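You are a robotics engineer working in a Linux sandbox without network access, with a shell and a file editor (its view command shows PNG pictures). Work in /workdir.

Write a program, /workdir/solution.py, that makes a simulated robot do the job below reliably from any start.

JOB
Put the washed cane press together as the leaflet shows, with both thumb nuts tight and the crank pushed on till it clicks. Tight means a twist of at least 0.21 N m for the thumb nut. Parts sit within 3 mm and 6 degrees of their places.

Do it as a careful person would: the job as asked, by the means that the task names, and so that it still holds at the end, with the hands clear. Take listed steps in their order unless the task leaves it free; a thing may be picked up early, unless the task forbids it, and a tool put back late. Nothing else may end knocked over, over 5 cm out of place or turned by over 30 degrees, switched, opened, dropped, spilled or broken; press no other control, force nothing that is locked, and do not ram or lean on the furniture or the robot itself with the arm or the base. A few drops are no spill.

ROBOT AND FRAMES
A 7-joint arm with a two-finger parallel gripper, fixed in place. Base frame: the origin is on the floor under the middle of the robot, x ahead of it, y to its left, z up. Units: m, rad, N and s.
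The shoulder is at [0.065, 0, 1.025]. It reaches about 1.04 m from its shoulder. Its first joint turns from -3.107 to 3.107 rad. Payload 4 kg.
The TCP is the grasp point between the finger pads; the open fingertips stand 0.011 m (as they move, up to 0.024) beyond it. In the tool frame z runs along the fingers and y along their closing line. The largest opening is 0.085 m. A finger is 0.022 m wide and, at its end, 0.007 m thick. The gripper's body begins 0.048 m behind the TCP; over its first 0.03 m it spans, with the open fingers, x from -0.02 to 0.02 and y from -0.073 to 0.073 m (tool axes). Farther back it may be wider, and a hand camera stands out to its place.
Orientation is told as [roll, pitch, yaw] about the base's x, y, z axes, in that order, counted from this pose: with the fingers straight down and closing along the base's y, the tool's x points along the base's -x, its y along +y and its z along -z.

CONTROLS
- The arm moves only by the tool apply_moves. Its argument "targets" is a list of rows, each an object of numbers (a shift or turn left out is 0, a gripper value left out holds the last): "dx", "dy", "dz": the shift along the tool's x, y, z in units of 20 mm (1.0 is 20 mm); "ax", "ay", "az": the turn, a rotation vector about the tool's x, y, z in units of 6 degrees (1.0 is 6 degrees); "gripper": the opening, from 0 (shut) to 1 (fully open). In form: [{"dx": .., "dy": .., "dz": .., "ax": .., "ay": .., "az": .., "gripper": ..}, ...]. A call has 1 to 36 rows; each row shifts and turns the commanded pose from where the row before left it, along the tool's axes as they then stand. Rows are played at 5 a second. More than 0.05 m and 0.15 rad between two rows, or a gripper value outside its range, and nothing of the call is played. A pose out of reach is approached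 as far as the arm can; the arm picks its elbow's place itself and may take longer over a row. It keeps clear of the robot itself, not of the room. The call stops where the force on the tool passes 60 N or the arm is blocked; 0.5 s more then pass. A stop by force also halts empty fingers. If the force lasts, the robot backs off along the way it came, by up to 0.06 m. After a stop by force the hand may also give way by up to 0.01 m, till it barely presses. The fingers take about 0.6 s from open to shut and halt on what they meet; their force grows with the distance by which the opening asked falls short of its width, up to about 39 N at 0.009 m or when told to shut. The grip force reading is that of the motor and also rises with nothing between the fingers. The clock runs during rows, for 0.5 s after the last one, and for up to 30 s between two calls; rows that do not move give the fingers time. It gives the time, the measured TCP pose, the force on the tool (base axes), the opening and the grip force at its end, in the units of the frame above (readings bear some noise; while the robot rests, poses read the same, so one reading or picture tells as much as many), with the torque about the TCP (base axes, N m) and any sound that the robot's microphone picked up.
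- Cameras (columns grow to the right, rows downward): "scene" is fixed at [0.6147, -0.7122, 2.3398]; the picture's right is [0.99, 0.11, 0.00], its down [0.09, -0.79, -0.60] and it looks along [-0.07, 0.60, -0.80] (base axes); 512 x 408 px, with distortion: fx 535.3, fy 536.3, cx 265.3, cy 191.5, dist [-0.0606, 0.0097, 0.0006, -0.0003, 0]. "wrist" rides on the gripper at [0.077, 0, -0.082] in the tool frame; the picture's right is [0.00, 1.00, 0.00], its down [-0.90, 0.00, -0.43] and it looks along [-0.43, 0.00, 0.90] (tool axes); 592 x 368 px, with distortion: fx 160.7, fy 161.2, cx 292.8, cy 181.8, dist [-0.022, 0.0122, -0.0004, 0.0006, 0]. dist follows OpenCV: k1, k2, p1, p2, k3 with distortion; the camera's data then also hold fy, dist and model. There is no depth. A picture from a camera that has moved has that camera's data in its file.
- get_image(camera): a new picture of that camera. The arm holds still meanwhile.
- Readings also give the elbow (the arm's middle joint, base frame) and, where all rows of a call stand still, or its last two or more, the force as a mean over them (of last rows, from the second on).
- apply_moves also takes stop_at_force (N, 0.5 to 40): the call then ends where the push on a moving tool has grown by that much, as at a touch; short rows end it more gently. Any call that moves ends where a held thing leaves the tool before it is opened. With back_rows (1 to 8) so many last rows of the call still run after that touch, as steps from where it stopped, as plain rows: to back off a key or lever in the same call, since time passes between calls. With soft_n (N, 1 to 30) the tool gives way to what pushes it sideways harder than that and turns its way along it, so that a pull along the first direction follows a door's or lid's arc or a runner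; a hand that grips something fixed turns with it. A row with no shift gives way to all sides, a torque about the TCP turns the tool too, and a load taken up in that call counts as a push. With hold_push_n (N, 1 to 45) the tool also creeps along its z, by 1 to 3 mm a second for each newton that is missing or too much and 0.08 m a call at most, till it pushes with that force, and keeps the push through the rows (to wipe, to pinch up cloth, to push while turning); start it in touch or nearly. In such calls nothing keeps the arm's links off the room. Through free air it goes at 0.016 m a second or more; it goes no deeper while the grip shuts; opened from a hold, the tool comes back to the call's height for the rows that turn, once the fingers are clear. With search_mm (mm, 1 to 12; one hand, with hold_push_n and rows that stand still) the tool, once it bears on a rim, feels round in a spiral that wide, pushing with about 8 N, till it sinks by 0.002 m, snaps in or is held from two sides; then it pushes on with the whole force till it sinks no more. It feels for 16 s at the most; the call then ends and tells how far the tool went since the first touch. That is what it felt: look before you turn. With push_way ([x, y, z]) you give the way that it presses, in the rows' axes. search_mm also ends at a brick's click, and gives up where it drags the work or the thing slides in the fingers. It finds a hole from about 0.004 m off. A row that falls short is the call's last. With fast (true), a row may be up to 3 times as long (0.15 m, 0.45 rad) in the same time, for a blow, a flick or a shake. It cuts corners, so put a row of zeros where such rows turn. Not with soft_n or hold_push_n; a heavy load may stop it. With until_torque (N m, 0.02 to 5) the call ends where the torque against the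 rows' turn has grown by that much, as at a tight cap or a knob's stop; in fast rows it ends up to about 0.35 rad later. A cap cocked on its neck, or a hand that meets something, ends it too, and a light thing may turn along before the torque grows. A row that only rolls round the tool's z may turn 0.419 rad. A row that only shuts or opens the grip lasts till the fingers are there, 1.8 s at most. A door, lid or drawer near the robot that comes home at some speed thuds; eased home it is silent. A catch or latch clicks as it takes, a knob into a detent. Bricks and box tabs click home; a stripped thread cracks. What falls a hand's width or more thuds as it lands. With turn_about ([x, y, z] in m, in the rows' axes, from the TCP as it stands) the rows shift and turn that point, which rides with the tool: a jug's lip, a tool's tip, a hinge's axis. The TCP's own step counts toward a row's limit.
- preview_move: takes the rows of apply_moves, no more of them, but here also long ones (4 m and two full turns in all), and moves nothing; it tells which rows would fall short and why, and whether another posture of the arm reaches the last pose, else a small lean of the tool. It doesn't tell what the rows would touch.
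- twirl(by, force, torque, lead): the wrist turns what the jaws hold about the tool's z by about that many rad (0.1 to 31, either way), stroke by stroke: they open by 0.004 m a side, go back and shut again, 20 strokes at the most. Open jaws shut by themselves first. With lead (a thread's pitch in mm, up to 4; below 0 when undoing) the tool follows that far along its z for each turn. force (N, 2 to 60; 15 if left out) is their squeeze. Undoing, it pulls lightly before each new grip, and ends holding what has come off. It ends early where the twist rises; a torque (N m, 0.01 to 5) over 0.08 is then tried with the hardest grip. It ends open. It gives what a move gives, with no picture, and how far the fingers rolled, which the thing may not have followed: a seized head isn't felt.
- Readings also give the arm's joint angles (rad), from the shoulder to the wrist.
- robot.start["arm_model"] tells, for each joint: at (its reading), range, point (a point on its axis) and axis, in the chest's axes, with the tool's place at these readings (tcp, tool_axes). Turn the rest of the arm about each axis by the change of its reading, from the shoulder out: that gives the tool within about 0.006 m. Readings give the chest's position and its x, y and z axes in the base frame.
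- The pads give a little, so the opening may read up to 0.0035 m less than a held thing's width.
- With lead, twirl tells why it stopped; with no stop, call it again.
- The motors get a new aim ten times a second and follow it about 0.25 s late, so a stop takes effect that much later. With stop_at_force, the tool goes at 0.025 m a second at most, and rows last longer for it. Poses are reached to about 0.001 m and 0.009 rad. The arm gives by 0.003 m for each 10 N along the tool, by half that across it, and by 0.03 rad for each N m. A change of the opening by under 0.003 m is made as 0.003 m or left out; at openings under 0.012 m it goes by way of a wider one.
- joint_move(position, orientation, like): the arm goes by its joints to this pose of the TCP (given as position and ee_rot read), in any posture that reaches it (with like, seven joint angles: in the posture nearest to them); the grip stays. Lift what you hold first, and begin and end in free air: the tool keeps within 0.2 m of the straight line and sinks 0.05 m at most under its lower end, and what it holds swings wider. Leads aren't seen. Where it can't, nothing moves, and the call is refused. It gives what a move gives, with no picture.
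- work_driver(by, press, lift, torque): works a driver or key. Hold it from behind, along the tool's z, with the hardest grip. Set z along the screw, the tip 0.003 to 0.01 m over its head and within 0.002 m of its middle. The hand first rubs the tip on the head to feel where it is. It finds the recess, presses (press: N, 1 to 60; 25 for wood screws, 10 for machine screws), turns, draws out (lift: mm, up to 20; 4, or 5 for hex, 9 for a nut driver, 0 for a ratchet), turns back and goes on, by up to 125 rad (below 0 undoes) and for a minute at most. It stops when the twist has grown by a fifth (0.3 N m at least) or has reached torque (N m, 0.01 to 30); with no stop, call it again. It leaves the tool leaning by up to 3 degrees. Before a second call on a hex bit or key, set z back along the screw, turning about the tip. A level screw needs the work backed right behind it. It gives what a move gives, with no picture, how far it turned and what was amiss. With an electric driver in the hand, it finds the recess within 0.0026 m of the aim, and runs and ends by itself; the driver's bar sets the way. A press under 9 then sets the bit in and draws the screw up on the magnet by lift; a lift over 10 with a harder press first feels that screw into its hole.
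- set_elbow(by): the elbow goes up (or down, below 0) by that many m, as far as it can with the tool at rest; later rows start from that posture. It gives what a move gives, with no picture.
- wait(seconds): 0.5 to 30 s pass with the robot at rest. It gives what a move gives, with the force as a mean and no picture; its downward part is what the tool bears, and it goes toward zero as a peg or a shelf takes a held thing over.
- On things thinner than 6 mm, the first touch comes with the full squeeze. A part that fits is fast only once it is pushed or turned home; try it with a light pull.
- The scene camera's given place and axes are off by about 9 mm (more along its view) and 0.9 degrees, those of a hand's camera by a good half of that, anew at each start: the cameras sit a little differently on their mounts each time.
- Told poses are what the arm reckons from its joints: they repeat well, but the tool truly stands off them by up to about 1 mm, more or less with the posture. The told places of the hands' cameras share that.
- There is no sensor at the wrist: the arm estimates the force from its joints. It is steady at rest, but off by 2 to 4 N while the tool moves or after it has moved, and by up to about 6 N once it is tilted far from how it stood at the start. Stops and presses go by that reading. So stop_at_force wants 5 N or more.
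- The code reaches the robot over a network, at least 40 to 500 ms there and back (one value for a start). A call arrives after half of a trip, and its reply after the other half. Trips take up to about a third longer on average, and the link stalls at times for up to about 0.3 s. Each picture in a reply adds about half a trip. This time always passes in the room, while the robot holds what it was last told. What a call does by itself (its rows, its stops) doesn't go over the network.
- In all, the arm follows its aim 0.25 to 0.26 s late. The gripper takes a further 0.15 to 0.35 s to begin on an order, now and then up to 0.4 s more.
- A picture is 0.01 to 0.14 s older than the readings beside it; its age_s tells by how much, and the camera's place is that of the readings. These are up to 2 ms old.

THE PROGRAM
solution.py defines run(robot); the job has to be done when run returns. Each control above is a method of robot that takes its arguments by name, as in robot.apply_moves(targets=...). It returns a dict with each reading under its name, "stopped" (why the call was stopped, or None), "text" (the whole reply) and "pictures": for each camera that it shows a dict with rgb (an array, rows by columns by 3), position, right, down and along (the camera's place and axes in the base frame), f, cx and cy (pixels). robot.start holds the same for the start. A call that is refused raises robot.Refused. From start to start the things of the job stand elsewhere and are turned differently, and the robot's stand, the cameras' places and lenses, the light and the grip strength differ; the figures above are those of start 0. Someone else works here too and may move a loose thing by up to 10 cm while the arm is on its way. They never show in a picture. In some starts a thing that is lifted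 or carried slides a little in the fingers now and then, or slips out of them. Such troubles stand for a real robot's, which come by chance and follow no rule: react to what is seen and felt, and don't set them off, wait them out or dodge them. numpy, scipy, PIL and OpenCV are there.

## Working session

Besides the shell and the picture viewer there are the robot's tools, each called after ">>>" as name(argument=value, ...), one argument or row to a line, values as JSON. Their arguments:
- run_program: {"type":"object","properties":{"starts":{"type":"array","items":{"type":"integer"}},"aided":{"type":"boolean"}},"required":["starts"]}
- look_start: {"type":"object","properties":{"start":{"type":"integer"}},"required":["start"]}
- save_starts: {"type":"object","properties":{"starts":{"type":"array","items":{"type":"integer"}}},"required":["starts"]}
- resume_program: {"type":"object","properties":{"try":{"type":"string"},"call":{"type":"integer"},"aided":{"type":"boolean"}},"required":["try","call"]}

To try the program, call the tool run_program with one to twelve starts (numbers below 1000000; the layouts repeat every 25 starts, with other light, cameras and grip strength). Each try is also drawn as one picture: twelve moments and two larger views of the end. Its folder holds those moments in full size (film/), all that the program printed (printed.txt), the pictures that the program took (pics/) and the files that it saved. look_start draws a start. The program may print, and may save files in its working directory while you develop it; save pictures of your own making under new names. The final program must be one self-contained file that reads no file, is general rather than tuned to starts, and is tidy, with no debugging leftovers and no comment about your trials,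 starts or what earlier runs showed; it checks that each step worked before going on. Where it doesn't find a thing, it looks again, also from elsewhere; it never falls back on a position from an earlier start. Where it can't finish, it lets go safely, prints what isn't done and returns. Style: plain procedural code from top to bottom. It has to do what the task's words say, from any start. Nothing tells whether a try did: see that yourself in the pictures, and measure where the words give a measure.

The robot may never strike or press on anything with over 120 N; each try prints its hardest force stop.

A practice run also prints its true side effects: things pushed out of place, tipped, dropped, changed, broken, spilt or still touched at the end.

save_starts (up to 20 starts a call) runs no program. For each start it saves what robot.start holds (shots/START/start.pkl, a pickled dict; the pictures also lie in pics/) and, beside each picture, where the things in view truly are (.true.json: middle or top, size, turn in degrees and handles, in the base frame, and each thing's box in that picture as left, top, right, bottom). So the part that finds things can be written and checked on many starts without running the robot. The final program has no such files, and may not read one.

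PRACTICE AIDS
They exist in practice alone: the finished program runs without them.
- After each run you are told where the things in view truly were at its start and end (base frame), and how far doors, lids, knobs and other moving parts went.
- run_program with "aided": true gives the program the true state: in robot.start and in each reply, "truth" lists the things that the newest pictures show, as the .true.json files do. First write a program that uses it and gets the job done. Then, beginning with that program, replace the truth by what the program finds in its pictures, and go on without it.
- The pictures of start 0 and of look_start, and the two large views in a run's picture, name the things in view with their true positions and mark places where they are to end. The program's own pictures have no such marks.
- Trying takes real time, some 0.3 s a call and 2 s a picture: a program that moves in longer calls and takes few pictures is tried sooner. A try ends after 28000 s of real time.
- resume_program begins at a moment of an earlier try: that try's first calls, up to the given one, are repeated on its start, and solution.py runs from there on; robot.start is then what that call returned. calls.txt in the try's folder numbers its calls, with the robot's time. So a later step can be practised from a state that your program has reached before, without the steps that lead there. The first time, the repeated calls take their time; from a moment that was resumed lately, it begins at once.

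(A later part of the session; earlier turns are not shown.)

```bash
cd /workdir && cat src/g_work.py
```

```text
# ---------------------------------------------------------------- getting to know the table

USUAL_TABLE = 0.74
LEFTMOST = 1.55     # the farthest that the arm swings left to look round; beyond is the robot's mast
CAMERA_MOUNT = pose([0.0769, 0, -0.0815], [-0.3488, -0.349, 1.5428])
LOOSE_KINDS = ("yoke", "strainer", "crank", "pan", "pressure roller", "drive roller", "block", "block", "nut", "nut",
               "cradle", "yoke rest")


def loose_things():
    return [thing for thing in W.things if not thing.fixed and thing is not W.held]


def lookout(angle, reach=0.6, height=0.3):
    return within_reach(upright([*(SHOULDER + reach * heading(angle))[:2], W.table + height], angle))


def frame_in(view):
    """The frame's pose from one picture, and how well its outline is supported there."""
    green = sum(cv2.blur(sample(colour_map(view, "green"), pixels(view, np.dstack(
        [GRID, np.full(GRID.shape[:2], W.table + h)]))), (31, 31)) for h in (0.01, 0.06, 0.11, 0.16))
    green *= (norm(GRID - SHOULDER[:2], axis=2) < 0.8) & (GRID[..., 0] > 0.1)
    spot = GRID[np.unravel_index(green.argmax(), green.shape)]
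    starts = [pose([*spot, W.table], a * Z) for a in np.radians(np.arange(0, 360, 8))]
    T = best_fit([view], MODELS["frame"], starts, shift_grid(0.1, 0.004), [0.01, 0.01, 0.01, 0, 0, 0.05])
    return T, edge_support([view], MODELS["frame"], T)[0]


def calibrate(views):
    """Finds how the hand camera sits on its mount, and the frame's pose, from pictures that differ by a roll."""
    pads, frame = pad_model(), MODELS["frame"]
    brightest = np.max([view.balanced for view in views], 0)
    hand = altered(views[0], contrast=brightest * 150 @ OPPONENT.T, camera=W.mount, hand=[], field=None)
    starts = [pose(z * Z) for z in np.arange(-0.011, 0.012, 0.002)]
    mount = inv(best_fit([hand], pads, starts, shift_grid(0.011, 0.001), [0.003] * 3 + [0] * 3)) @ W.mount
    for view in views:
        view.camera = view.tool @ mount
    starts = [nudged(W.frame, [0, 0, z, 0, 0, a], W.frame[:3, 3]) for z in (-0.01, 0, 0.01) for a in (-0.04, 0, 0.04)]
    first = best_fit(views, frame, starts, shift_grid(0.02, 0.002), [0.01] * 3 + [0, 0, 0.05])

    def sights_at(x):
        camera, T = mount @ pose(x[:3], x[3:6]), nudged(first, x[6:], first[:3, 3])
        return [(view, view.tool @ camera, frame, T, ()) for view in views] + [(hand, camera, pads, np.eye(4), ())]

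    x = fit_edges(sights_at, [0.004] * 3 + [0.015] * 3 + [0.01] * 3 + [0.001, 0.001, 0.03], (4, 3, 3, 2, 2, 1.5, 1.5, 1.5))
    W.mount, W.frame = mount @ pose(x[:3], x[3:6]), nudged(first, x[6:], first[:3, 3])
    W.table, W.things[0].pose = W.frame[2, 3], W.frame
    for view in views:
        view.camera = view.tool @ W.mount
    return min(edge_support(views, frame, W.frame)[0], edge_support([hand], pads, np.eye(4))[0])


def learn_grey(views):
    """Takes the table's colour from a ring round the frame."""
    square = shift_grid(0.18, 0.01)
    ring = carry(W.frame, square[norm(square, axis=1) > 0.16])
    W.grey = np.median(np.vstack([sample(view.rgb, pixels(view, ring)[None])[0][in_sight(view, ring, solid_things())]
                                  for view in views]), 0)
    for view in views:
        balance(view)


def find_frame(hint):
    """Finds the frame with the hand camera, trying the hinted direction first; returns the pictures taken over it."""
    for angle in (bearing(hint[:3, 3]), 0.5, -0.2, 1.1, -0.8):
        travel(lookout(angle, 0.5, 0.33))
        W.frame, support = frame_in(look())
        if support < 0.25:
            continue
        above = within_reach(upright(carry(W.frame, [0, -0.02, 0.3]), bearing(W.frame[:3, 3])))
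        views = []
        for roll in (-1.35, -2.7, 0, 1.35, 2.7):
            swing_to(above @ spin(roll * Z))
            views.append(look())
        if calibrate(views) > 0.45:
            learn_grey(views)
            return views
        W.mount, W.table, W.things[0].pose = CAMERA_MOUNT, USUAL_TABLE, None
    raise Setback("the press frame isn't to be seen")


def find_leaflet(scene, hint, views):
    """The leaflet's stand, which the hand has to keep clear of; hint is the frame as the scene picture has it."""
    model = MODELS["leaflet"]
    starts = [hint @ pose(0.3 * Y, a * Z) for a in np.radians(np.arange(-36, 37, 3))]
    T = best_fit([scene], model, starts, shift_grid(0.48, 0.008), [0.01, 0.01, 0.002, 0, 0, 0.05], keep=4)
    T = W.frame @ inv(hint) @ T
    views = best_views(views, "leaflet", T, [], 4)
    starts = [T @ spin(a * Z) for a in (-0.04, -0.02, 0, 0.02, 0.04)]
    T = best_fit(views, model, starts, shift_grid(0.04, 0.003), [0.01, 0.01, 0, 0, 0, 0.05])
    return T if edge_support(views, model, T)[0] > 0.35 else None


def find_front_edge(views):
    """Where the table ends in front of the press, along the frame's y."""
    xs, ys = np.arange(-0.4, 0.4, 0.01), np.arange(-0.5, -0.14, 0.004)
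    points = carry(W.frame, [(x, y, 0) for y in ys for x in xs])
    steps = 0
    for view in views:
        shown = in_sight(view, points, solid_things()).reshape(len(ys), -1)
        colours = sample(view.balanced, pixels(view, points).reshape(len(ys), -1, 2))
        steps += (np.minimum(norm(colours[2:] - colours[:-2], axis=2), 0.15) * (shown[2:] & shown[:-2])).sum(1)
    return ys[1 + steps.argmax()]


def sweep(offsets, reach=0.6):
    views = []
    for angle in np.unique(np.minimum(bearing(W.frame[:3, 3]) + np.array(offsets), LEFTMOST)):
        try:
            travel(lookout(angle, reach))
        except NoWay:
            continue
        views.append(look())
    return views


def survey():
    scene = make_view(W.robot.start["pictures"]["scene"])
    hint, _ = frame_in(scene)
    views = find_frame(hint)
    all_of("leaflet")[0].pose = find_leaflet(scene, hint, views)
    views += sweep((-0.7, -0.35, 0.3, 0.6, 0.95))
    W.front = find_front_edge(views)
    search(views, loose_things(), False)
    look_for([thing for thing in loose_things() if thing.kind in PINCHES])
    cradle, rollers = all_of("cradle")[0], all_of("drive roller") + all_of("pressure roller")
    if cradle.pose is None and all(roller.pose is not None for roller in rollers):      # it lies hidden under them
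        cradle.pose = pose([*(rollers[0].pose + rollers[1].pose)[:2, 3] / 2, W.table], rollers[0].pose[:3, :3])
    W.known_table = np.vstack([carry(T, model.corners)[:, :2] for model, T in solid_things(*all_of("leaflet"))])


def look_for(things, near=None):
    """Looks for things that aren't where they were: first round the place where they were, then all over."""
    if near is not None:
        views = []
        for side in (-1.2, 1.2):
            travel(lookout(min(bearing(near), LEFTMOST), max(norm(near[:2] - SHOULDER[:2]), 0.36), 0.27) @ spin(side * Z))
            views.append(look())
        search(views, things, True, near)
    for reach in (0.6, 0.42):
        missing = [thing for thing in things if thing.pose is None]
        if missing:
            search(sweep((-1.1, -0.7, -0.35, 0, 0.35, 0.7, 1.1), reach), missing, True)


def has_moved(view, thing):
    """Whether a picture that shows the thing's place plainly has no such thing there."""
    blockers = solid_things(thing)
    if in_sight(view, carry(thing.pose, MODELS[thing.kind].points[::5]), blockers).mean() < 0.6:
        return False
    T = fit_near([view], thing.kind, thing.pose, blockers, thing.askew, 0.004, 0)
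    return not is_shown(view, thing.kind, T, blockers)


def look_again(things):
    """Looks for these things afresh, from elsewhere, and marks those that are where they were thought to be."""
    for thing in things:
        thing.lost_at = middle_of(thing)
    look_for(things, np.mean([thing.lost_at for thing in things], 0))
    for thing in things:
        thing.confirmed = thing.pose is not None and norm(middle_of(thing) - thing.lost_at) < 0.004


def neighbours(thing, distance):
    """The other loose things that reach to within this distance of a thing's middle."""
    return [other for other in loose_things() if other is not thing and other.pose is not None
            and norm((middle_of(other) - middle_of(thing))[:2]) < distance + MODELS[other.kind].radius]


# ---------------------------------------------------------------- handling

def see_held(view, in_the_open=True):
    """Measures how the held part sits between the pads, where it may have slid or swung; tells how clearly it shows."""
    kind, blockers = W.held.kind, solid_things()
    model, gripped, closing = MODELS[kind], view.tool @ W.gripped, view.tool[:3, 1]
    across = np.cross(closing, -Z) / norm(np.cross(closing, -Z))
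    axes = np.column_stack([across, closing, np.cross(across, closing)])
    pads = carry(view.tool, (tip_of(W.opening) - 0.01) * Z)
    start, sinks = (gripped, np.arange(0, 0.009, 0.0005)) if in_the_open else (view.tool @ W.in_hand, [0])
    T = best_fit([view], model, [start], np.outer(sinks, axes[:, 2]), [0.0003, 0.0005, 0.001, 0.005, 0.02, 0.01],
                 blockers, axes=axes, about=pads)
    support, length = edge_support([view], model, T, blockers)
    if support < 0.52 and in_the_open:
        rolls = np.arange(-12, 13) * 0.07 if kind == "crank" else [0]
        starts = [nudged(gripped @ spin(roll * X), np.r_[0, 0, 0, swing * closing], pads)
                  for swing in np.arange(-12, 13) * 0.06 for roll in rolls]
        shifts = shift_grid(0.009, 0.0015, across, axes[:, 2]) + 0.004 * axes[:, 2]
        slid = best_fit([view], model, starts, shifts, [0.002, 0.0005, 0.002, 0.05 if kind == "crank" else 0.01, 0.05, 0.02],
                        blockers, keep=5, axes=axes, about=pads)
        share, extent = edge_support([view], model, slid, blockers)
        if share > max(support + 0.1, 0.42) and share * extent > 1.15 * support * length:
            T, support, length, W.gripped = slid, share, extent, inv(view.tool) @ slid
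    if support > 0.3 and length > 50:
        W.in_hand = inv(view.tool) @ T
    return support


def present_grip():
    return altered(W.grip, pose=inv(W.in_hand))


def see_frame(view):
    """The frame's pose as this picture has it, which cancels the arm's small errors at this posture."""
    blockers = solid_things(W.things[0]) + ([(MODELS[W.held.kind], view.tool @ W.in_hand)] if W.held else [])
    return refine([view], MODELS["frame"], W.frame, [0.001, 0.001, 0.0005, 0, 0, 0.002], blockers, (2, 1.5, 1.5))


def close_in(thing, grip):
    """Brings the open hand just over the thing and measures it; tells whether all round it is as planned."""
    planned, views = thing.pose, []
    travel(backed_off(thing.pose @ grip.pose, 0.1))
    set_fingers(grip.opening)
    for distance in (0.04, 0.035):
        views.append(look())
        blockers, gone = solid_things(thing), []
        T = fit_near(views, thing.kind, thing.pose, blockers, thing.askew, 0.008, 0.05)
        if is_shown(views[-1], thing.kind, T, blockers):
            thing.pose = T
        elif not thing.confirmed:
            gone.append(thing)
        if len(views) == 1:
            gone += [other for other in neighbours(thing, 0.16) if not other.confirmed and has_moved(views[0], other)]
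        if gone:
            look_again(gone)
            return False
        distance_off, angle_off = apart(planned, thing.pose)
        if distance_off > 0.006 or angle_off > 0.15:
            return False
        settle(backed_off(thing.pose @ grip.pose, distance))
    return True


def take(thing, seats):
    """Picks the thing up; returns the place that this grip can bring it to."""
    for other in W.things:
        other.confirmed = False
    for _ in range(5):
        if thing.pose is None:
            look_for([thing], thing.lost_at)
        if thing.pose is None:
            raise Unseen(f"the {thing.kind} isn't to be seen")
        plan = plan_move(thing, seats) or plan_move(thing, seats + parking_places(thing))
        if plan is None:
            raise NoWay(f"there is no grip on the {thing.kind} as it lies")
        grip, goal = plan
        if close_in(thing, grip):
            break
    else:
        raise Setback(f"the {thing.kind} isn't seen clearly")
    if not play(line(W.tool, thing.pose @ grip.pose, 0.005), stop_at_force=10):
        raise Setback(f"the fingers met something over the {thing.kind}")
    set_fingers(0)
    if thing.confirmed and W.opening < 0.25 * grip.width:
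        thing.mistaken.append(middle_of(thing))
        thing.pose = None
    if abs(W.opening - grip.width) > min(0.003, 0.5 * grip.width):
        raise Setback(f"the fingers did not close on the {thing.kind} as meant")
    W.held, W.grip, W.in_hand = thing, grip, inv(W.tool) @ thing.pose
    W.in_hand[1, 3] -= carry(W.in_hand, grip.point)[1]
    W.gripped = W.in_hand
    go(within_reach(pose(0.04 * Z) @ W.tool), 0.01)
    see_held(look())
    return goal


def aim(goal, distance):
    """Holds the part this far short of its place, by fresh pictures; returns the place as these have it."""
    for _ in range(2):
        view = look()
        if see_held(view) < 0.2 and goal.seat:
            raise Setback(f"the {W.held.kind} has turned in the fingers")
        if goal.seat and way_gap(goal, present_grip(), W.held.kind, solid_things()) < -0.002:
            raise Setback(f"the {W.held.kind} has slid too far in the fingers")
        target = see_frame(view) @ inv(W.frame) @ goal.pose if goal.seat else goal.pose
        settle(pose(distance * goal.out) @ target @ inv(W.in_hand))
    return target


def short_of(target, out):
    """How far the held part still is from the target, along the way out."""
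    middle = MODELS[W.held.kind].middle
    return (carry(W.tool @ W.in_hand, middle) - carry(target, middle)) @ out


def advance(target, out):
    """Moves the held part straight in till it touches something."""
    left = short_of(target, out)
    home = pose(-left * out) @ W.tool
    legs = line(W.tool, pose(0.005 * out) @ home, 0.04) if left > 0.006 else []
    if all(play(line(W.tool, leg, 0.004), stop_at_force=9) for leg in legs):
        play(line(W.tool, pose(-0.008 * out) @ home, 0.001), stop_at_force=6)


def misfit(kind, T, target):
    """How far the part's middle is from its place, and by what angle it is turned from it."""
    middle = MODELS[kind].middle
    return norm(carry(T, middle) - carry(target, middle)), apart(T, target)[1]


def put(goal):
    """Sets the held part into its place, feeling for the way in where it catches; returns the place as seen."""
    bring(goal)
    height = goal.entry + 0.005
    leeway = 0.002 if W.held.kind == "pan" else 0.005      # the ribs that the pan may land on are low
    for _ in range(4):
        target = aim(goal, height)
        advance(target, goal.out)
        if goal.seat and short_of(target, goal.out) > leeway:
            press(-goal.out, 8, search_mm=4)
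            advance(target, goal.out)
        see_held(look(), False)
        distance, angle = misfit(W.held.kind, W.tool @ W.in_hand, target)
        if short_of(target, goal.out) < leeway and distance < 0.007 and angle < 0.12 or not goal.seat:
            return target
        go(pose((height - short_of(target, goal.out)) * goal.out) @ W.tool, 0.005)
    raise Setback(f"the {W.held.kind} doesn't go into its place")


def let_go():
    W.held.pose, W.held = W.tool @ W.in_hand, None
    set_fingers(W.grip.opening)


def park(goal):
    """Lays the held part on the table and backs off."""
    thing = W.held
    put(goal)
    let_go()
    thing.pose, thing.askew = goal.pose, False
    go(backed_off(W.tool, 0.035), 0.01)


def shows_seated(views, thing, target):
    """Whether the pictures show the part in its place rather than somewhere near it; also notes where it is."""
    model, blockers = MODELS[thing.kind], solid_things(thing)
    home = refine(views, model, target, [0.0008] * 3 + [0.012] * 3, blockers)
    shifts = np.vstack([shift_grid(0.008, 0.002) + h * Z for h in np.arange(0, 0.013, 0.002)])
    starts = [target] if thing.pose is None else [target, thing.pose]
    near = best_fit(views, model, starts, shifts, [0.003] * 3 + [0.05] * 3, blockers)
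    at_home, nearby = (edge_support(views, model, T, blockers)[0] for T in (home, near))
    thing.pose = None if max(at_home, nearby) < 0.33 else near if nearby > at_home + 0.12 else home
    thing.lost_at, thing.askew = carry(target, model.middle), True
    return thing.pose is not None and all(np.less(misfit(thing.kind, thing.pose, target), (0.0028, 0.09)))


def views_round(point):
    """Pictures of a place in the press from above, with the camera on three sides."""
    views = []
    for side in (-1.6, 0, 1.6):
        travel(within_reach(upright([*point[:2], W.table + 0.27], bearing(point) + side)))
        views.append(look())
    return views


def is_seated(thing, target):
    """Checks from just above that the part is in its place, and in doubt from other sides too."""
    views = [look()]
    return shows_seated(views, thing, target) or shows_seated(views + views_round(target[:3, 3]), thing, target)
```

```bash
cd /workdir && cat src/h_job.py; python rep.py 046 | grep -v "^  bring" | cut -c1-230 | head -120
```

```text
# ---------------------------------------------------------------- the leaflet's steps

DRIVE_AXIS, YOKE_TOP, NUT_START, SHAFT_END, HUB_HOME = 115, 206, 213, 95, 76.5
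NUT_TORQUE, NUT_PITCH, NUT_CLEAR, STROKE = 0.32, 1.25, 0.042, 3.0


def seats_at(x, y, z, turns, entry, out=Z):
    """The seats at a place in the frame (mm) for these turns of the part."""
    return [place(W.frame @ pose(np.array([x, y, z]) * MM, turn), entry * MM, W.frame[:3, :3] @ out, True) for turn in turns]


def seats_of(kind, number):
    either_way = (LEVEL, PI * Z)
    rolls = (0, 0.2, -0.2, 0.35, -0.35)
    if kind == "pan":
        return seats_at(0, -29.6, 12, [LEVEL], 190)
    if kind == "strainer":
        pan = carry(inv(W.frame) @ all_of("pan")[0].pose, [0, -0.0562, 0]) / MM
        return seats_at(pan[0], pan[1], 16, either_way, 30)
    if kind == "drive roller":
        return seats_at(0, 0, DRIVE_AXIS, [roll * X for roll in rolls], 92)
    if kind == "block":
        x = 55 * (1 - 2 * number)
        return seats_at(x, 0, 123, either_way, 76) + seats_at(x, 0, 160, (PI * X, PI * Y), 76)
    if kind == "pressure roller":
        return seats_at(0, 0, 168, [(spin(end) @ spin(roll * X))[:3, :3] for end in either_way for roll in rolls], 39)
    if kind == "yoke":
        return seats_at(0, 0, 198.5, either_way, 26)
    if kind == "nut":
        return seats_at(*STUDS[number], NUT_START, [k * PI / 6 * Z for k in range(12)], STUD_TOP - NUT_START)
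    roll = see_shaft()
    return seats_at(HUB_HOME, 0, DRIVE_AXIS, [(roll + k * PI / 3) * X for k in range(6)], SHAFT_END - HUB_HOME + 3, X)


def see_shaft():
    """How the hexagon on the drive roller's end is turned, from a corner that points to the back."""
    model = make_model([hexagon([(76, 7.6), (91, 7.6), (95, 4.95)], 0)], 1)
    travel(beside_shaft(125, 125))
    set_fingers(FULL_OPEN)
    views = [look()]
    go(beside_shaft(115, 115, 0.55))
    views.append(look())
    rolls = np.radians(np.arange(-30, 30, 2))
    fits = [refine(views, model, W.frame @ pose(DRIVE_AXIS * MM * Z, roll * X), [0.001, 0.0007, 0.0005, 0, 0, 0],
                   reaches=(2, 1.5, 1.5), axes=W.frame[:3, :3]) for roll in rolls]
    support = np.array([edge_support(views, model, T)[0] for T in fits])
    return np.angle(np.exp(6j * rolls) @ (support - support.min()) ** 4) / 6


def tighten(nut):
    """Runs a nut that sits on its stud down to the yoke and tightens it; tells whether the torque was reached.
    The wrist is wound back before each stroke, so that it stays well inside its range."""
    foot, lowest = nut.pose[:3, 3].copy(), W.table + YOKE_TOP * MM

    def over(roll, lift=0.0):
        return upright(foot + (tip_of(0.032) + 0.002 + lift) * Z, bearing(foot) + roll)

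    go(backed_off(W.tool, 0.035), 0.01)
    travel(over(0, 0.03))
    set_fingers(NUT_CLEAR)
    go(over(STROKE / 2, 0.03))
    settle(over(STROKE / 2, 0.03))
    if not play(line(W.tool, over(STROKE / 2), 0.003), stop_at_force=10):
        raise Setback("the fingers met something over the nut")
    for _ in range(22):
        reply = note(W.robot.twirl(by=STROKE, force=15, torque=NUT_TORQUE, lead=NUT_PITCH))
        foot[2] = max(foot[2] - NUT_PITCH * MM * reply["fingers rolled"] / (2 * PI), lowest)
        set_fingers(NUT_CLEAR)
        if reply["stopped"]:
            break
        move(line(W.tool, over(0), 0.01) + line(over(0), over(STROKE / 2), 0.01))
    nut.pose = pose(foot, nut.pose[:3, :3])
    go(backed_off(W.tool, 0.035), 0.01)
    return "torque asked" in str(reply["stopped"])


def push_on(goal):
    """Slides the crank's hub onto the shaft and pushes till it clicks."""
    bring(goal)
    W.clicked = False
    for _ in range(3):
        target = aim(goal, goal.entry)
        press(-goal.out, 8, search_mm=4)
        if W.clicked or short_of(target, goal.out) < 0.011:
            for force in (14, 20, 26):
                if not W.clicked:
                    press(-goal.out, force, 5)
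            press(-goal.out, 1, 5)
            return
        go(pose((goal.entry - short_of(target, goal.out)) * goal.out) @ W.tool, 0.005)
    raise Setback("the crank doesn't go onto the shaft")


def beside_shaft(x, z, lean=0.3):
    """A tool pose on the crank side (mm in the frame), leaning clear of the press, with the camera outside."""
    return W.frame @ pose([x * MM, 0, z * MM], lean * Y) @ upright([0, 0, 0], 0)


def see_crank(crank):
    """How far the crank's hub stands off its place on the shaft, and by what angle the crank is off hanging
    straight down; None if it isn't on the shaft."""
    view, model, blockers = look(), MODELS["crank"], solid_things(crank)
    hanging = W.frame @ pose([HUB_HOME * MM, 0, DRIVE_AXIS * MM], -PI / 2 * X)
    starts = [hanging @ spin(a * X) for a in np.radians(np.arange(-180, 180, 3))]
    T = best_fit([view], model, starts, np.outer(np.arange(-0.002, 0.016, 0.001), hanging[:3, 0]),
                 [0.003, 0.0005, 0.0005, 0.05, 0.005, 0.005], blockers, axes=W.frame[:3, :3], about=hanging[:3, 3])
    crank.pose, crank.lost_at = T if is_shown(view, "crank", T, blockers) else None, hanging[:3, 3]
    return None if crank.pose is None else ((inv(hanging) @ T)[0, 3], turn_of(inv(hanging) @ T)[0])


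def push_home(standoff):
    """Pushes the hub on with the shut fingertips."""
    set_fingers(0)
    start = beside_shaft(HUB_HOME + 28 + 20 + standoff / MM, DRIVE_AXIS + 12)
    go(start, 0.01)
    for force in (12, 22, 32, 42):
        if force == 12 or not W.clicked:
            press(-W.frame[:3, 0], force, 10)
    go(start, 0.01)


def set_straight(crank, beyond):
    """Brings the handle to the lowest point, or this far beyond, between the fingers without squeezing it."""
    down = pose(beyond * W.frame[:3, 1]) @ beside_shaft(HUB_HOME + 76, DRIVE_AXIS - 82 + 12)
    room = clearance(hand_model(FULL_OPEN), way_up(down, W.table + 0.2), solid_things(crank))
    if posture(down) is not None and room > 0.003:
        set_fingers(FULL_OPEN)
        go(pose(0.06 * Z) @ down)
        if play(line(W.tool, down, 0.01), stop_at_force=10):
            set_fingers(0.027)
            set_fingers(0.05)
        go(pose(0.06 * Z) @ down)


def fit_crank(crank):
    """Puts the crank on, unless it already hangs there; tells whether it has clicked home."""
    outside = beside_shaft(HUB_HOME + 65, DRIVE_AXIS + 45)
    seen = None
    if was_last_near(crank, outside[:3, 3], 0.08):
        travel(outside)
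        seen = see_crank(crank)
    if seen is None:
        push_on(fetch(crank, seats_of("crank", 0)))
        let_go()
        go(W.tool @ pose(-0.04 * Z), 0.01)
        seen = see_crank(crank)
    if seen is not None and (seen[0] > 0.0025 or not W.clicked):
        travel(outside)
        push_home(seen[0])
        go(outside)
        set_fingers(0.05)
        seen = see_crank(crank)
    for beyond in (0.001, 0.0035, 0.001):
        if seen is not None and abs(seen[1]) > 0.045:
            travel(outside)
            set_straight(crank, -np.sign(seen[1]) * beyond)
            go(outside)
            seen = see_crank(crank)
    return seen is not None and seen[0] < (0.003 if W.clicked else 0.0015)


def look_round(thing):
    """Looks afresh at a thing that can't be got at, and at all that lies near it."""
    look_again([thing] + neighbours(thing, 0.1))


def make_room(thing):
    """Lays the nearest other part aside, if there is one in the fingers' way."""
    def distance(other):
        return gap(MODELS[other.kind], other.pose, MODELS[thing.kind], thing.pose)

    others = [other for other in neighbours(thing, 0.15) if other.kind in PINCHES and distance(other) < 0.03]
    if others:
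        nearest = min(others, key=distance)
        goal = take(nearest, [place(spot.pose, seat=True) for spot in parking_places(nearest)])
        park(place(goal.pose))


def fetch(thing, seats):
    """Takes the part in a grip that can bring it to a seat, putting it down for a new grip where need be."""
    for _ in range(4):
        goal = take(thing, seats)
        if goal.seat:
            return goal
        park(goal)
    raise Setback(f"there is no good grip on the {thing.kind}")


def was_last_near(thing, point, distance):
    """Whether the part was last seen, or was lost, over this point and off the table."""
    last = thing.lost_at if thing.pose is None else middle_of(thing)
    return last is not None and norm((last - point)[:2]) < distance and last[2] > W.table + 0.022


def is_there_already(thing, seat):
    """Whether a part that was left or lost over its place is in it after all; a nut may be at any height on its stud."""
    middle = carry(seat.pose, MODELS[thing.kind].middle)
    if not was_last_near(thing, middle, 0.02):
        return False
    views = views_round(middle)
    sinks = (0, 0.0035, 0.007) if thing.kind == "nut" else (0,)
    return any(shows_seated(views, thing, pose(-sink * Z) @ seat.pose) for sink in sinks)


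def fit_part(thing, number):
    """Brings one part into its place; tells whether it sits there."""
    if thing.kind == "crank":
        return fit_crank(thing)
    seats = seats_of(thing.kind, number)
    target = seats[0].pose
    if not is_there_already(thing, seats[0]):
        target = put(fetch(thing, seats))
        let_go()
    if thing.kind == "nut":
        return tighten(thing) and is_seated(thing, pose((YOKE_TOP - NUT_START) * MM * Z) @ target)
    go(backed_off(W.tool, 0.035), 0.01)
    return is_seated(thing, target)


def set_down():
    """Puts the held part on a free stretch of the table, flat or else as it hangs; failing that, back where it lay."""
    grip = present_grip()
    for turns in (None, [(W.tool @ W.in_hand)[:3, :3]]):
        for spot in sorted(parking_places(W.held, turns), key=lambda spot: strain(spot.pose @ grip.pose))[:12]:
            if strain(spot.pose @ grip.pose) < np.inf and way_gap(spot, grip, W.held.kind, solid_things()) > -0.002:
                park(spot)
                return
    park(place(W.held.pose))


def recover():
    """After a setback: leaves the hand empty, open and above everything."""
    knocks = W.knocks
    for _ in range(3):
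        try:
            if W.held:
                set_down()
            elif W.grip and W.opening < W.grip.opening - 0.003:
                set_fingers(W.grip.opening)
            if W.tool[2, 3] < W.table + 0.29:
                move(free_way_up(backed_off(W.tool, 0.02), W.table + 0.3))
            return
        except (Setback, W.robot.Refused) as trouble:
            print("Setback:", trouble)
            if W.knocks > knocks:
                return


def do_step(kind, number):
    """One step of the leaflet, tried afresh after a setback; tells whether it is done."""
    things = sorted((thing for thing in all_of(kind) if not thing.fixed), key=lambda thing: thing.pose is None)
    thing, remedy, blocks, searches = things[0], None, 0, 0
    for _ in range(12):
        try:
            if remedy and thing.pose is not None:
                remedy(thing)
            remedy = None
            if fit_part(thing, number):
                thing.fixed = True
                return True
            print(f"Setback: the {kind} doesn't sit in its place")
        except (Setback, W.robot.Refused) as trouble:
            print("Setback:", trouble)
            recover()
            blocks += isinstance(trouble, NoWay)
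            searches += isinstance(trouble, Unseen)
            remedy = (make_room, look_round)[blocks % 2] if isinstance(trouble, NoWay) else None
        if W.knocks > 1 or W.held or searches > 2:
            break
    return False


STEPS = (("pan", 0), ("strainer", 0), ("drive roller", 0), ("block", 0), ("block", 1), ("pressure roller", 0),
         ("yoke", 0), ("nut", 0), ("nut", 1), ("crank", 0))


def run(robot):
    W.robot, W.mount, W.grey, W.table = robot, CAMERA_MOUNT, None, USUAL_TABLE
    W.held, W.grip, W.clicked, W.knocks = None, None, False, 0
    W.things = [SimpleNamespace(kind=kind, pose=None, fixed=kind not in LOOSE_KINDS, askew=False, confirmed=False,
                                lost_at=None, mistaken=[]) for kind in ("frame", "leaflet") + LOOSE_KINDS]
    note(robot.start)
    left = list(STEPS)
    try:
        survey()
        while left and do_step(*left[0]):
            left.pop(0)
    except (Setback, robot.Refused) as trouble:
        print("Setback:", trouble)
    recover()
    print("Not done: " + ", ".join(kind for kind, _ in left) if left else "The press is put together.")
## 046_start17
== pan 34 t 84.6
  found at [([-316.0, -159.0, 16.0], 0)]
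  search [13 14] True [pan 0.7]
  close_in[11..14] False err[-0.5, 0.1, 0.2] tilt 0
!! DROP pan row 12 at [-180.   84.   96.] -> [([-152.0, 66.0, 38.0], 15)]
== drop 76 t 186.6
!! lost at [-185.   84.  178.]
!! Setback: dropped on purpose
  found at [([-153.0, 66.0, 32.0], 7)]
  search [18 19] True [pan* 0.58]
  moved[20] yoke err[-0.5, 5.2, -2.7] tilt 15
  found at [([-233.0, 68.0, 28.0], 13)]
  search [21 22] True [yoke* 0.54]
  close_in[20..22] False err[1.1, -0.8, -4.5] tilt 15
== strainer 143 t 322.1
!! DROP strainer row 7 at [  -3. -160.  122.] -> [([-17.0, -162.0, 43.0], 35)]
== drop 164 t 353.3
!! lost at [  -3. -160.  122.]
!! Setback: dropped on purpose
  found at [([-16.0, -153.0, 26.0], 0)]
  search [33 34] True [strain* 0.38]
  close_in[35..36] True err[-1.5, 10.0, -16.2] tilt 35
  #190 apply_moves {'stop_at_force': 10} stopped in row 8: the force on the tool changed by as much as was aske [0.5, 1.3, 2.1] {}
!! Setback: the fingers met something over the strainer
  close_in[37..38] True err[-2.2, 10.5, -13.4] tilt 35
  #203 apply_moves {'stop_at_force': 10} stopped in row 8: the force on the tool changed by as much as was aske [0.1, -0.1, 1.4] {}
!! Setback: the fingers met something over the strainer
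  close_in[39..39] False err[2.9, 4.5, -11.6] tilt 34
  close_in[40..40] False err[-0.3, 12.0, -11.4] tilt 34
  close_in[41..42] False err[-0.5, 7.0, -12.4] tilt 34
  close_in[43..44] True err[2.2, 8.0, -10.4] tilt 34
  held[45] #245 0.19 moved [0.0, 0.0, 0.0] [0.0, 0.0, 0.0] open 6.1 err[1.6, 7.8, -11.7] tilt 34
!! DROP strainer row 6 at [  -7. -158.   99.] -> [([29.0, -159.0, 25.0], 0)]
== drop 248 t 491.7
!! lost at [  -5. -159.   99.]
!! Setback: dropped on purpose
  found at [([30.0, -159.0, 26.0], 0)]
  search [46 47] True [strain 0.66]
== block 330 t 619.3
  #348 apply_moves {}  [1.2, 0.3, 2.8] {'heard': 'thud'}
!! DROP block row 19 at [101.   9. 248.] -> [([100.0, 109.0, 10.0], 90), ([2.0, -212.0, 17.0], 0)]
== drop 350 t 655.5
!! lost at [ 55.   2. 261.]
!! Setback: dropped on purpose
  seated[67] True 0.33 [-0.4, 0.1, -0.1][-0.0, 0.0, -0.0] err[-45.1, -108.4, 131.0] tilt 90
  seated[68] False 0.47 [8.7, -6.9, 12.2][0.4, -0.0, -0.8] err[-36.0, -115.6, 143.3] tilt 90
  seated[71] False 0.0 none
!! Setback: the block doesn't sit in its place
  seated[74] True 0.33 [-0.1, 0.0, -0.1][-0.0, 0.0, 0.0] err[-44.9, -108.5, 131.0] tilt 90
  seated[75] False 0.53 [8.3, -6.8, 12.1][0.3, 0.3, -0.7] err[-36.3, -115.5, 143.2] tilt 90
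  seated[78] False 0.0 none
!! Setback: the block doesn't sit in its place
  seated[81] False 0.0 none
  found at [([99.0, 109.0, 11.0], 90)]
  search [82 83] True [block 0.75]
  plan block None
  plan block None
!! Setback: there is no grip on the block as it lies
  found at [([100.0, 109.0, 11.0], 90), ([214.0, 25.0, 32.0], 0), ([200.0, -19.0, 9.0], 0)]
  search [84 85] True [block 0.76 pressu 0.68 cradle* 0.71]
  plan block None
  plan block ([0.0, 0.0, 18.0], [0.0, 1.0, 0.0], 'lean 6/6', False, '[300.5, -82.3, 11.5][69.4, 69.2, -69.3]')
!! DROP block row 5 at [207.  24. 107.] -> [([305.0, 97.0, 13.0], 90), ([2.0, -212.0, 17.0], 0)]
== drop 472 t 903.5
!! lost at [258. -36. 108.]
!! Setback: dropped on purpose
  found at [([304.0, 98.0, 14.0], 90)]
  search [89 90] True [block 0.69]
  plan block None
  plan block ([0.0, 0.0, 18.0], [1.0, 0.0, 0.0], 'lean 6/6', False, '[300.5, -82.3, 14.1][90.0, -0.1, -0.1]')
!! refused joint_move it found no way there; nothing moved [-1.19  0.37  0.    1.68 -0.85  0.98 -1.49] [-0.56  0.11  0.    2.13 -1.26  0.44  1.62]
== block 555 t 1042.0
  close_in[104..104] False err[0.0, 0.7, 1.2] tilt 0
!! DROP block row 16 at [-190.   -2.  125.] -> [([56.0, -0.0, 140.0], 0), ([-211.0, -82.0, 10.0], 90)]
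== drop 581 t 1082.2
!! lost at [-192.   -2.  205.]
!! Setback: dropped on purpose
  found at [([-211.0, -81.0, 11.0], 90)]
  search [108 109] True [block 0.76]
  plan block None
  plan block ([0.0, 0.0, 18.0], [0.0, 1.0, 0.0], 'lean 36/54', False, '[-179.5, -80.0, -0.0][-0.0, -0.0, 149.9]')
  moved[116] yoke -
  found at [([-231.0, 73.0, 25.0], 28)]
  search [117 118] True [yoke* 0.75]
  close_in[116..118] False -
  #660 apply_moves {}  [0.8, -0.6, 1.1] {'heard': 'thud'}
!! DROP block row 11 at [-190.   -3.  179.] -> [([56.0, -0.0, 140.0], 0), ([-193.0, 25.0, 10.0], 90)]
== drop 662 t 1246.7
!! lost at [-177.    2.  233.]
!! Setback: dropped on purpose
  found at [None]
  search [122 123] True [block 0.3]
  found at [None]
  search [124 125 126 127 128 129 130] False [block 0.3]
  found at [([-201.0, 22.0, 18.0], 0)]
  search [131 132 133 134 135 136 137] False [block* 0.3]
  plan block None
  plan block None
!! Setback: there is no grip on the block as it lies
  found at [([-193.0, 26.0, 11.0], 90), ([-226.0, 88.0, 26.0], 29), ([-103.0, -5.0, 9.0], 0), ([-255.0, 29.0, 12.0], 0)]
  search [138 139] True [block 0.71 yoke 0.67 nut 0.48 yoke r* 0.68]
  plan block None
  plan block None
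!! Setback: there is no grip on the block as it lies
  plan block None
  plan block ([0.0, 0.0, 18.0], [0.0, 1.0, 0.0], 'lean 6/6', False, '[-179.4, 18.5, 11.4][69.4, 69.2, -69.3]')
  plan block None
  plan block ([0.0, 0.0, 18.0], [0.0, 1.0, 0.0], 'lean 42/48', False, '[-179.4, -0.0, -0.0][0.0, -0.0, -0.1]')
== yoke 897 t 1679.1
  #914 apply_moves {}  [0.0, -0.2, 1.3] {'heard': 'thud'}
!! DROP yoke row 16 at [-167.   11.  260.] -> [([-209.0, 18.0, 29.0], 3)]
== drop 916 t 1708.5
!! lost at [-103.   21.  260.]
!! Setback: dropped on purpose
  found at [([-210.0, 18.0, 29.0], 3)]
  search [175 176] True [yoke* 0.67]
  moved[177] nut err[50.8, 143.6, 0.9] tilt 0
  found at [([-154.0, -148.0, 9.0], 0)]
  search [178 179] True [nut 0.82]
```

```bash
cd /workdir && python rep.py 046 | grep -v "^  bring" | cut -c1-200 | sed -n '121,330p' | grep -v "^  search\|^== drop\|lost at\|dropped on purpose"
```

```text
  close_in[177..179] False err[-0.3, 0.7, -0.3] tilt 3
  close_in[180..181] False err[-0.3, 0.9, 0.0] tilt 3
  close_in[182..182] False err[-0.4, 0.8, 0.1] tilt 3
!! DROP yoke row 4 at [-206.   14.   95.] -> [([-216.0, 5.0, 25.0], 29)]
  found at [([-217.0, 6.0, 25.0], 29)]
  moved[188] yoke rest err[73.7, -26.6, 0.6] tilt 0
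  found at [([-329.0, 56.0, 12.0], 0)]
  close_in[188..190] False err[0.1, 1.0, -0.9] tilt 29
== nut 1036 t 1942.8
!! DROP nut row 11 at [-190.    0.   74.] -> []
  found at [([-154.0, -27.0, 9.0], 180)]
  plan nut None
  plan nut ([0.0, 0.0, 8.0], [0.5, 0.9, 0.0], 'lean 0/0', False, '[-179.4, -0.0, 18.4][-173.9, -46.5, -0.0]')
!! DROP nut row 4 at [-167.  -13.   74.] -> [([-154.0, -149.0, 8.0], 0), ([-234.0, -12.0, 8.0], 180)]
  found at [([-235.0, -12.0, 9.0], 180)]
  plan nut None
  plan nut ([0.0, 0.0, 8.0], [0.5, 0.9, 0.0], 'lean 0/0', False, '[-219.4, 0.0, 18.3][-173.9, -46.5, -0.0]')
!! DROP nut row 5 at [-225.   -5.   74.] -> []
  found at [([-225.0, -2.0, 9.0], 180)]
  plan nut None
  plan nut ([0.0, 0.0, 8.0], [0.9, 0.5, 0.0], 'lean 0/0', False, '[-219.4, 0.0, 18.3][-173.9, -46.5, -0.0]')
  plan nut None
  plan nut ([0.0, 0.0, 8.0], [1.0, 0.0, 0.0], 'lean 48/42', False, '[-230.4, -119.9, 15.4][69.3, -69.4, -69.3]')
!! refused joint_move it found no way there; nothing moved [ 0.51  0.12  0.57  2.2  -1.42  0.47  1.76] [-0.24  0.29  0.    1.87 -0.75  1.29 -1.  ]
== nut 1236 t 2319.4
  #1254 apply_moves {}  [0.6, 0.0, 1.4] {'heard': 'thud'}
!! DROP nut row 14 at [-144.    4.  247.] -> [([-191.0, -24.0, 8.0], 0), ([56.0, 28.0, 221.0], 0)]
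  found at [([-191.0, -24.0, 9.0], 0)]
!! DROP nut row 2 at [-190.    1.  132.] -> [([-178.0, 52.0, 8.0], 180), ([56.0, 28.0, 221.0], 0)]
  found at [([-179.0, 52.0, 9.0], 180)]
  plan nut None
  plan nut ([0.0, 0.0, 8.0], [0.9, 0.5, 0.0], 'lean 0/0', False, '[-199.4, 0.0, 18.4][-173.9, -46.5, -0.0]')
!! DROP nut row 4 at [-189.   29.   74.] -> [([-181.0, 38.0, 8.0], 180), ([56.0, 28.0, 221.0], 0)]
  found at [([-182.0, 39.0, 9.0], 180)]
  plan nut None
  plan nut ([0.0, 0.0, 8.0], [0.9, 0.5, 0.0], 'lean 0/0', False, '[-199.4, 0.0, 18.4][-173.9, -46.5, -0.0]')
  plan nut None
  plan nut ([0.0, 0.0, 8.0], [1.0, 0.0, 0.0], 'lean 48/42', False, '[-230.4, -119.9, 15.4][69.3, -69.4, -69.3]')
!! refused joint_move it found no way there; nothing moved [ 0.44  0.12  0.58  2.2  -1.4   0.52  1.79] [-0.24  0.29  0.    1.88 -0.76  1.29 -1.  ]
  held[263] #1438 0.56 moved [0.2, 0.1, -0.1] [0.0, 0.0, 0.0] open 29.6 err[-0.8, -0.8, 2.6] tilt 0
== crank 1440 t 2676.9
!! DROP crank row 8 at [254.  67. 110.] -> [([262.0, 44.0, 16.0], 90)]
  found at [([261.0, 44.0, 13.0], 0)]
  plan crank None
  plan crank ([50.0, 82.0, 0.0], [0.0, 1.0, 0.0], 'lean 0/0', False, '[300.7, -58.9, 13.1][0.0, -0.0, -60.1]')
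  close_in[273..274] True err[1.2, -0.7, -4.5] tilt 90
  held[275] #1507 0.74 WIDE [2.1, 0.1, -5.0] [4.8, -0.3, -0.0] open 25.6 err[-0.2, 0.4, 1.1] tilt 90
!! DROP crank row 17 at [230.  28. 111.] -> [([240.0, 27.0, 16.0], 92)]
  crank[282] none
  found at [([241.0, 28.0, 13.0], 0)]
  plan crank None
  plan crank None
!! Setback: there is no grip on the crank as it lies
## 046_start24
== pan 33 t 85.5
  #51 apply_moves {}  [0.7, 0.2, -0.5] {'heard': 'thud'}
!! DROP pan row 10 at [-150.   73.  233.] -> [([-145.0, 75.0, 16.0], 0)]
  found at [([-145.0, 74.0, 16.0], 0)]
== strainer 102 t 239.8
!! DROP strainer row 15 at [ -81. -152.   91.] -> [([-93.0, -168.0, 26.0], 0)]
  found at [([-93.0, -168.0, 26.0], 0)]
!! Setback: the strainer left the fingers
== block 212 t 432.4
  #228 apply_moves {}  [1.2, 0.1, -0.1] {'heard': 'thud'}
!! DROP block row 19 at [-182.  -18.  114.] -> [([-146.0, -155.0, 19.0], 151), ([88.0, -231.0, 18.0], 0)]
  found at [([-143.0, -151.0, 19.0], 0)]
  moved[49] nut err[8.2, 14.8, 0.2] tilt 0
  found at [([-168.0, -189.0, 9.0], 0)]
  close_in[49..51] False err[1.9, 3.9, -1.3] tilt 151
  close_in[52..53] True err[1.8, 3.6, -1.7] tilt 151
  held[54] #274 0.60 WIDE [-4.3, 0.1, -3.2] [-0.0, 29.9, 0.1] open 22.8 err[-0.5, 0.1, 0.8] tilt 151
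!! DROP block row 3 at [-173.  -49.   85.] -> [([-161.0, -63.0, 18.0], 180), ([88.0, -231.0, 18.0], 0)]
## 046_start4
== pan 34 t 93.8
  found at [([-461.0, -119.0, 18.0], 4)]
  close_in[11..14] False err[0.7, 1.0, 1.2] tilt 0
  close_in[15..15] False err[-1.7, -2.9, -5.5] tilt 0
  close_in[16..16] False err[0.4, 2.0, -8.2] tilt 0
  close_in[17..17] False err[-0.3, -1.1, -4.5] tilt 0
  close_in[18..18] False err[8.0, -3.3, -4.4] tilt 0
!! Setback: the pan isn't seen clearly
  close_in[19..19] False err[0.4, -0.3, -1.5] tilt 0
!! DROP pan row 4 at [-352.    5.   83.] -> [([-379.0, -39.0, 37.0], 16)]
  found at [([-385.0, -46.0, 16.0], 0)]
  moved[25] nut err[8.0, 10.4, -2.3] tilt 13
  found at [None]
  found at [None]
  found at [None]
  close_in[25..41] False err[-8.0, -7.7, -22.9] tilt 16
  close_in[42..43] True err[-7.4, -9.3, -21.7] tilt 16
  #186 apply_moves {'stop_at_force': 10} stopped in row 7: the force on the tool changed by as much as was aske [-2.9, 0.0, 1.7] {}
!! Setback: the fingers met something over the pan
  close_in[44..45] True err[-8.5, -8.7, -22.8] tilt 16
  #201 apply_moves {'stop_at_force': 10} stopped in row 8: the force on the tool changed by as much as was aske [-1.4, 0.2, 1.1] {}
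!! Setback: the fingers met something over the pan
  close_in[46..47] True err[-7.1, -8.0, -21.8] tilt 16
  #216 apply_moves {'stop_at_force': 10} stopped in row 8: the force on the tool changed by as much as was aske [-2.2, 1.1, 0.2] {}
!! Setback: the fingers met something over the pan
  close_in[48..49] True err[-6.6, -8.0, -19.9] tilt 16
  #231 apply_moves {'stop_at_force': 10} stopped in row 7: the force on the tool changed by as much as was aske [-2.3, 0.2, 1.9] {}
!! Setback: the fingers met something over the pan
  close_in[50..51] True err[-5.0, -7.0, -16.6] tilt 16
  held[52] #250 0.51 WIDE [1.4, -0.0, 12.9] [-0.0, 17.3, 0.0] open 2.9 err[-5.3, -5.7, -28.6] tilt 15
  held[53] #253 0.40 moved [0.1, 0.2, 0.0] [-0.0, 0.1, 0.1] open 2.9 err[-17.4, 0.1, -23.2] tilt 9
  held[54] #258 0.38 moved [0.1, -0.1, -0.2] [0.1, 0.0, 0.0] open 2.9 err[-17.7, 0.3, -23.6] tilt 9
  #260 apply_moves {'stop_at_force': 9} stopped in row 4: the force on the tool changed by as much as was aske [-3.1, 0.0, 2.0] {}
  #261 apply_moves {'hold_push_n': 8, 'search_mm': 4} stopped in row 3: it sank and bears again, or is held from two sides;  [-2.3, -1.5, 1.0] {'the tool went since the first touch': [-0.0009, -0.0005
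  #262 apply_moves {'stop_at_force': 9} stopped in row 7: the force on the tool changed by as much as was aske [-4.7, -1.8, 5.7] {}
  held[55] #264 0.33 moved [0.0, 0.7, -0.3] [-0.2, 0.8, 0.0] open 3.6 err[-15.9, 5.6, -26.3] tilt 16
  held[56] #267 0.47 WIDE [-0.4, -0.8, 5.4] [0.3, 3.0, -0.3] open 2.9 err[-18.7, 5.8, -28.6] tilt 13
  held[57] #272 0.40 moved [0.4, 0.2, -0.4] [0.2, 0.3, 0.2] open 2.9 err[-21.1, 0.1, -25.9] tilt 11
  #274 apply_moves {'stop_at_force': 9} stopped in row 6: the force on the tool changed by as much as was aske [-2.6, -3.0, 1.4] {}
  #275 apply_moves {'hold_push_n': 8, 'search_mm': 4} stopped in row 3: it sank and bears again, or is held from two sides;  [-3.5, -1.5, 2.5] {'the tool went since the first touch': [-0.001, -0.0014,
  #276 apply_moves {'stop_at_force': 9} stopped in row 8: the force on the tool changed by as much as was aske [-4.7, -0.4, 5.6] {}
  held[58] #278 0.26 moved [0.0, 0.0, 0.0] [-0.0, -0.0, 0.0] open 3.6 err[-19.5, 8.1, -29.5] tilt 19
  held[59] #281 0.41 moved [0.1, -0.1, 0.2] [-0.3, 1.4, -0.2] open 2.9 err[-20.2, 7.0, -26.6] tilt 16
  held[60] #286 0.38 moved [0.1, 0.3, 0.0] [-0.0, 0.1, 0.1] open 2.9 err[-21.6, 0.0, -25.8] tilt 11
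  #290 apply_moves {'stop_at_force': 9} stopped in row 6: the force on the tool changed by as much as was aske [-0.1, -1.6, 2.1] {}
  #291 apply_moves {'hold_push_n': 8, 'search_mm': 4} stopped in row 3: it sank and bears again, or is held from two sides;  [-2.1, 1.1, 1.4] {'the tool went since the first touch': [0.0002, -0.0002, 
  #292 apply_moves {'stop_at_force': 9} stopped in row 5: the force on the tool changed by as much as was aske [-2.3, -1.3, 1.8] {}
  held[61] #294 0.39 moved [-1.1, 0.4, -0.4] [-0.0, 0.2, -0.6] open 3.2 err[-21.6, 6.1, -26.7] tilt 17
  held[62] #297 0.42 moved [1.2, -0.7, 0.2] [0.0, 0.3, 0.5] open 2.9 err[-20.3, 6.6, -26.0] tilt 16
  held[63] #300 0.39 moved [-0.0, 0.3, 0.0] [-0.0, 0.0, 0.0] open 2.9 err[-22.2, 0.7, -26.1] tilt 11
  #304 apply_moves {'stop_at_force': 9} stopped in row 7: the force on the tool changed by as much as was aske [-2.7, -2.2, 3.5] {}
  #305 apply_moves {'hold_push_n': 8, 'search_mm': 4} stopped in row 3: it sank and bears again, or is held from two sides;  [-1.1, -2.3, 0.0] {'the tool went since the first touch': [-0.0022, -0.0015
  #306 apply_moves {'stop_at_force': 9} stopped in row 5: the force on the tool changed by as much as was aske [-1.0, -0.1, 3.1] {}
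  held[64] #308 0.35 moved [-0.7, 0.2, -0.6] [0.0, -0.0, -0.2] open 3.2 err[-22.0, 6.3, -26.3] tilt 17
!! Setback: the pan doesn't go into its place
  held[65] #312 0.50 WIDE [0.4, -0.2, 1.8] [0.2, 1.0, 0.2] open 2.9 err[-11.6, -19.1, -26.4] tilt 10
  held[66] #316 0.51 moved [-0.1, 0.1, 0.0] [-0.0, -0.1, 0.0] open 2.9 err[-12.2, -20.4, -26.3] tilt 12
  held[67] #323 0.52 moved [0.2, -0.1, -0.1] [0.0, 0.1, 0.1] open 2.9 err[-11.4, -19.5, -26.4] tilt 11
  close_in[68..68] False err[-1.5, -5.5, -1.1] tilt 0
  close_in[69..70] False err[0.2, 0.3, -0.8] tilt 0
== strainer 382 t 769.8
!! DROP strainer row 10 at [ -98. -146.  106.] -> [([-159.0, -139.0, 42.0], 33)]
  found at [([-165.0, -136.0, 25.0], 90)]
  plan strainer None
  plan strainer None
!! Setback: there is no grip on the strainer as it lies
  found at [([-152.0, -135.0, 26.0], 0), ([-83.0, -157.0, 27.0], 0), ([-195.0, -133.0, 18.0], 0), ([-273.0, -178.0, 9.0], 0)]
  found at [([-176.0, -135.0, 25.0], 90)]
  close_in[85..87] False err[-17.2, 4.3, -16.7] tilt 33
  plan strainer None
```

```bash
cd /workdir && for r in 036 037 038 039 040 041 042 043 044; do for d in runs/${r}_start*; do [ -f $d/printed.txt ] && echo "$d: $(cat $d/printed.txt | tr '\n' '|' | sed 's/Setback: //g; s/The press is put together./OK/' | cut -c1-200)"; done; done
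```

```text
runs/036_start129: 
runs/037_start130: OK|
runs/037_start131: the nut left the fingers|the crank left the fingers|the crank left the fingers|the crank left the fingers|OK|
runs/037_start132: the yoke left the fingers|OK|
runs/037_start133: the nut left the fingers|OK|
runs/037_start134: OK|
runs/037_start135: OK|
runs/037_start136: the crank left the fingers|the crank has slid too far in the fingers|the crank left the fingers|OK|
runs/038_start137: OK|
runs/038_start138: the pan left the fingers|the strainer left the fingers|OK|
runs/038_start139: OK|
runs/038_start140: there is no grip on the block as it lies|there is no grip on the block as it lies|there is no grip on the block as it lies|there is no grip on the block as it lies|there is no grip on the block as it 
runs/038_start141: OK|
runs/038_start142: the block left the fingers|OK|
runs/038_start143: OK|
runs/038_start144: OK|
runs/038_start145: OK|
runs/038_start146: there is no grip on the block as it lies|there is no grip on the block as it lies|there is no grip on the block as it lies|there is no grip on the block as it lies|there is no grip on the block as it 
runs/038_start147: OK|
runs/038_start148: the strainer isn't seen clearly|the strainer isn't seen clearly|the strainer isn't seen clearly|the strainer isn't seen clearly|the strainer isn't seen clearly|the strainer isn't seen clearly|the stra
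runs/039_start140: the block doesn't go into its place|OK|
runs/039_start146: OK|
runs/039_start148: OK|
runs/039_start149: OK|
runs/039_start150: OK|
runs/039_start151: OK|
runs/039_start152: OK|
runs/039_start153: the yoke left the fingers|OK|
runs/040_start154: OK|
runs/040_start155: OK|
runs/040_start156: the pan left the fingers|the crank left the fingers|OK|
runs/040_start157: OK|
runs/040_start158: the nut left the fingers|the crank has slid too far in the fingers|OK|
runs/040_start159: OK|
runs/040_start160: OK|
runs/040_start161: OK|
runs/040_start162: OK|
runs/040_start163: OK|
runs/040_start164: the strainer left the fingers|OK|
runs/040_start165: the pan left the fingers|the yoke left the fingers|OK|
runs/041_start157: 
runs/042_start166: the block left the fingers|OK|
runs/042_start167: the nut left the fingers|the fingers did not close on the nut as meant|the fingers did not close on the nut as meant|the fingers did not close on the nut as meant|the nut isn't seen clearly|the finger
runs/042_start168: the strainer left the fingers|the block left the fingers|OK|
runs/042_start169: OK|
runs/042_start170: OK|
runs/042_start171: the crank left the fingers|there is no grip on the crank as it lies|there is no grip on the crank as it lies|there is no grip on the crank as it lies|there is no grip on the crank as it lies|there is 
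runs/042_start172: the pan has turned in the fingers|OK|
runs/042_start173: OK|
runs/042_start174: the block left the fingers|the block left the fingers|the block isn't to be seen|the block isn't to be seen|the block isn't to be seen|the block isn't to be seen|the block isn't to be seen|the block i
runs/042_start175: OK|
runs/042_start176: OK|
runs/042_start177: the block left the fingers|the block left the fingers|there is no free way across|the crank left the fingers|OK|
runs/043_start167: OK|
runs/043_start171: the block left the fingers|the block isn't to be seen|the block isn't to be seen|the block isn't to be seen|the block isn't to be seen|the block isn't to be seen|the block isn't to be seen|the block i
runs/043_start174: the strainer left the fingers|OK|
runs/044_start178: OK|
runs/044_start179: the block left the fingers|the nut left the fingers|the nut isn't seen clearly|the nut isn't seen clearly|the nut isn't to be seen|the nut isn't to be seen|the nut isn't seen clearly|the fingers did n
runs/044_start180: OK|
runs/044_start181: OK|
runs/044_start182: OK|
runs/044_start183: OK|
runs/044_start184: OK|
runs/044_start185: OK|
```

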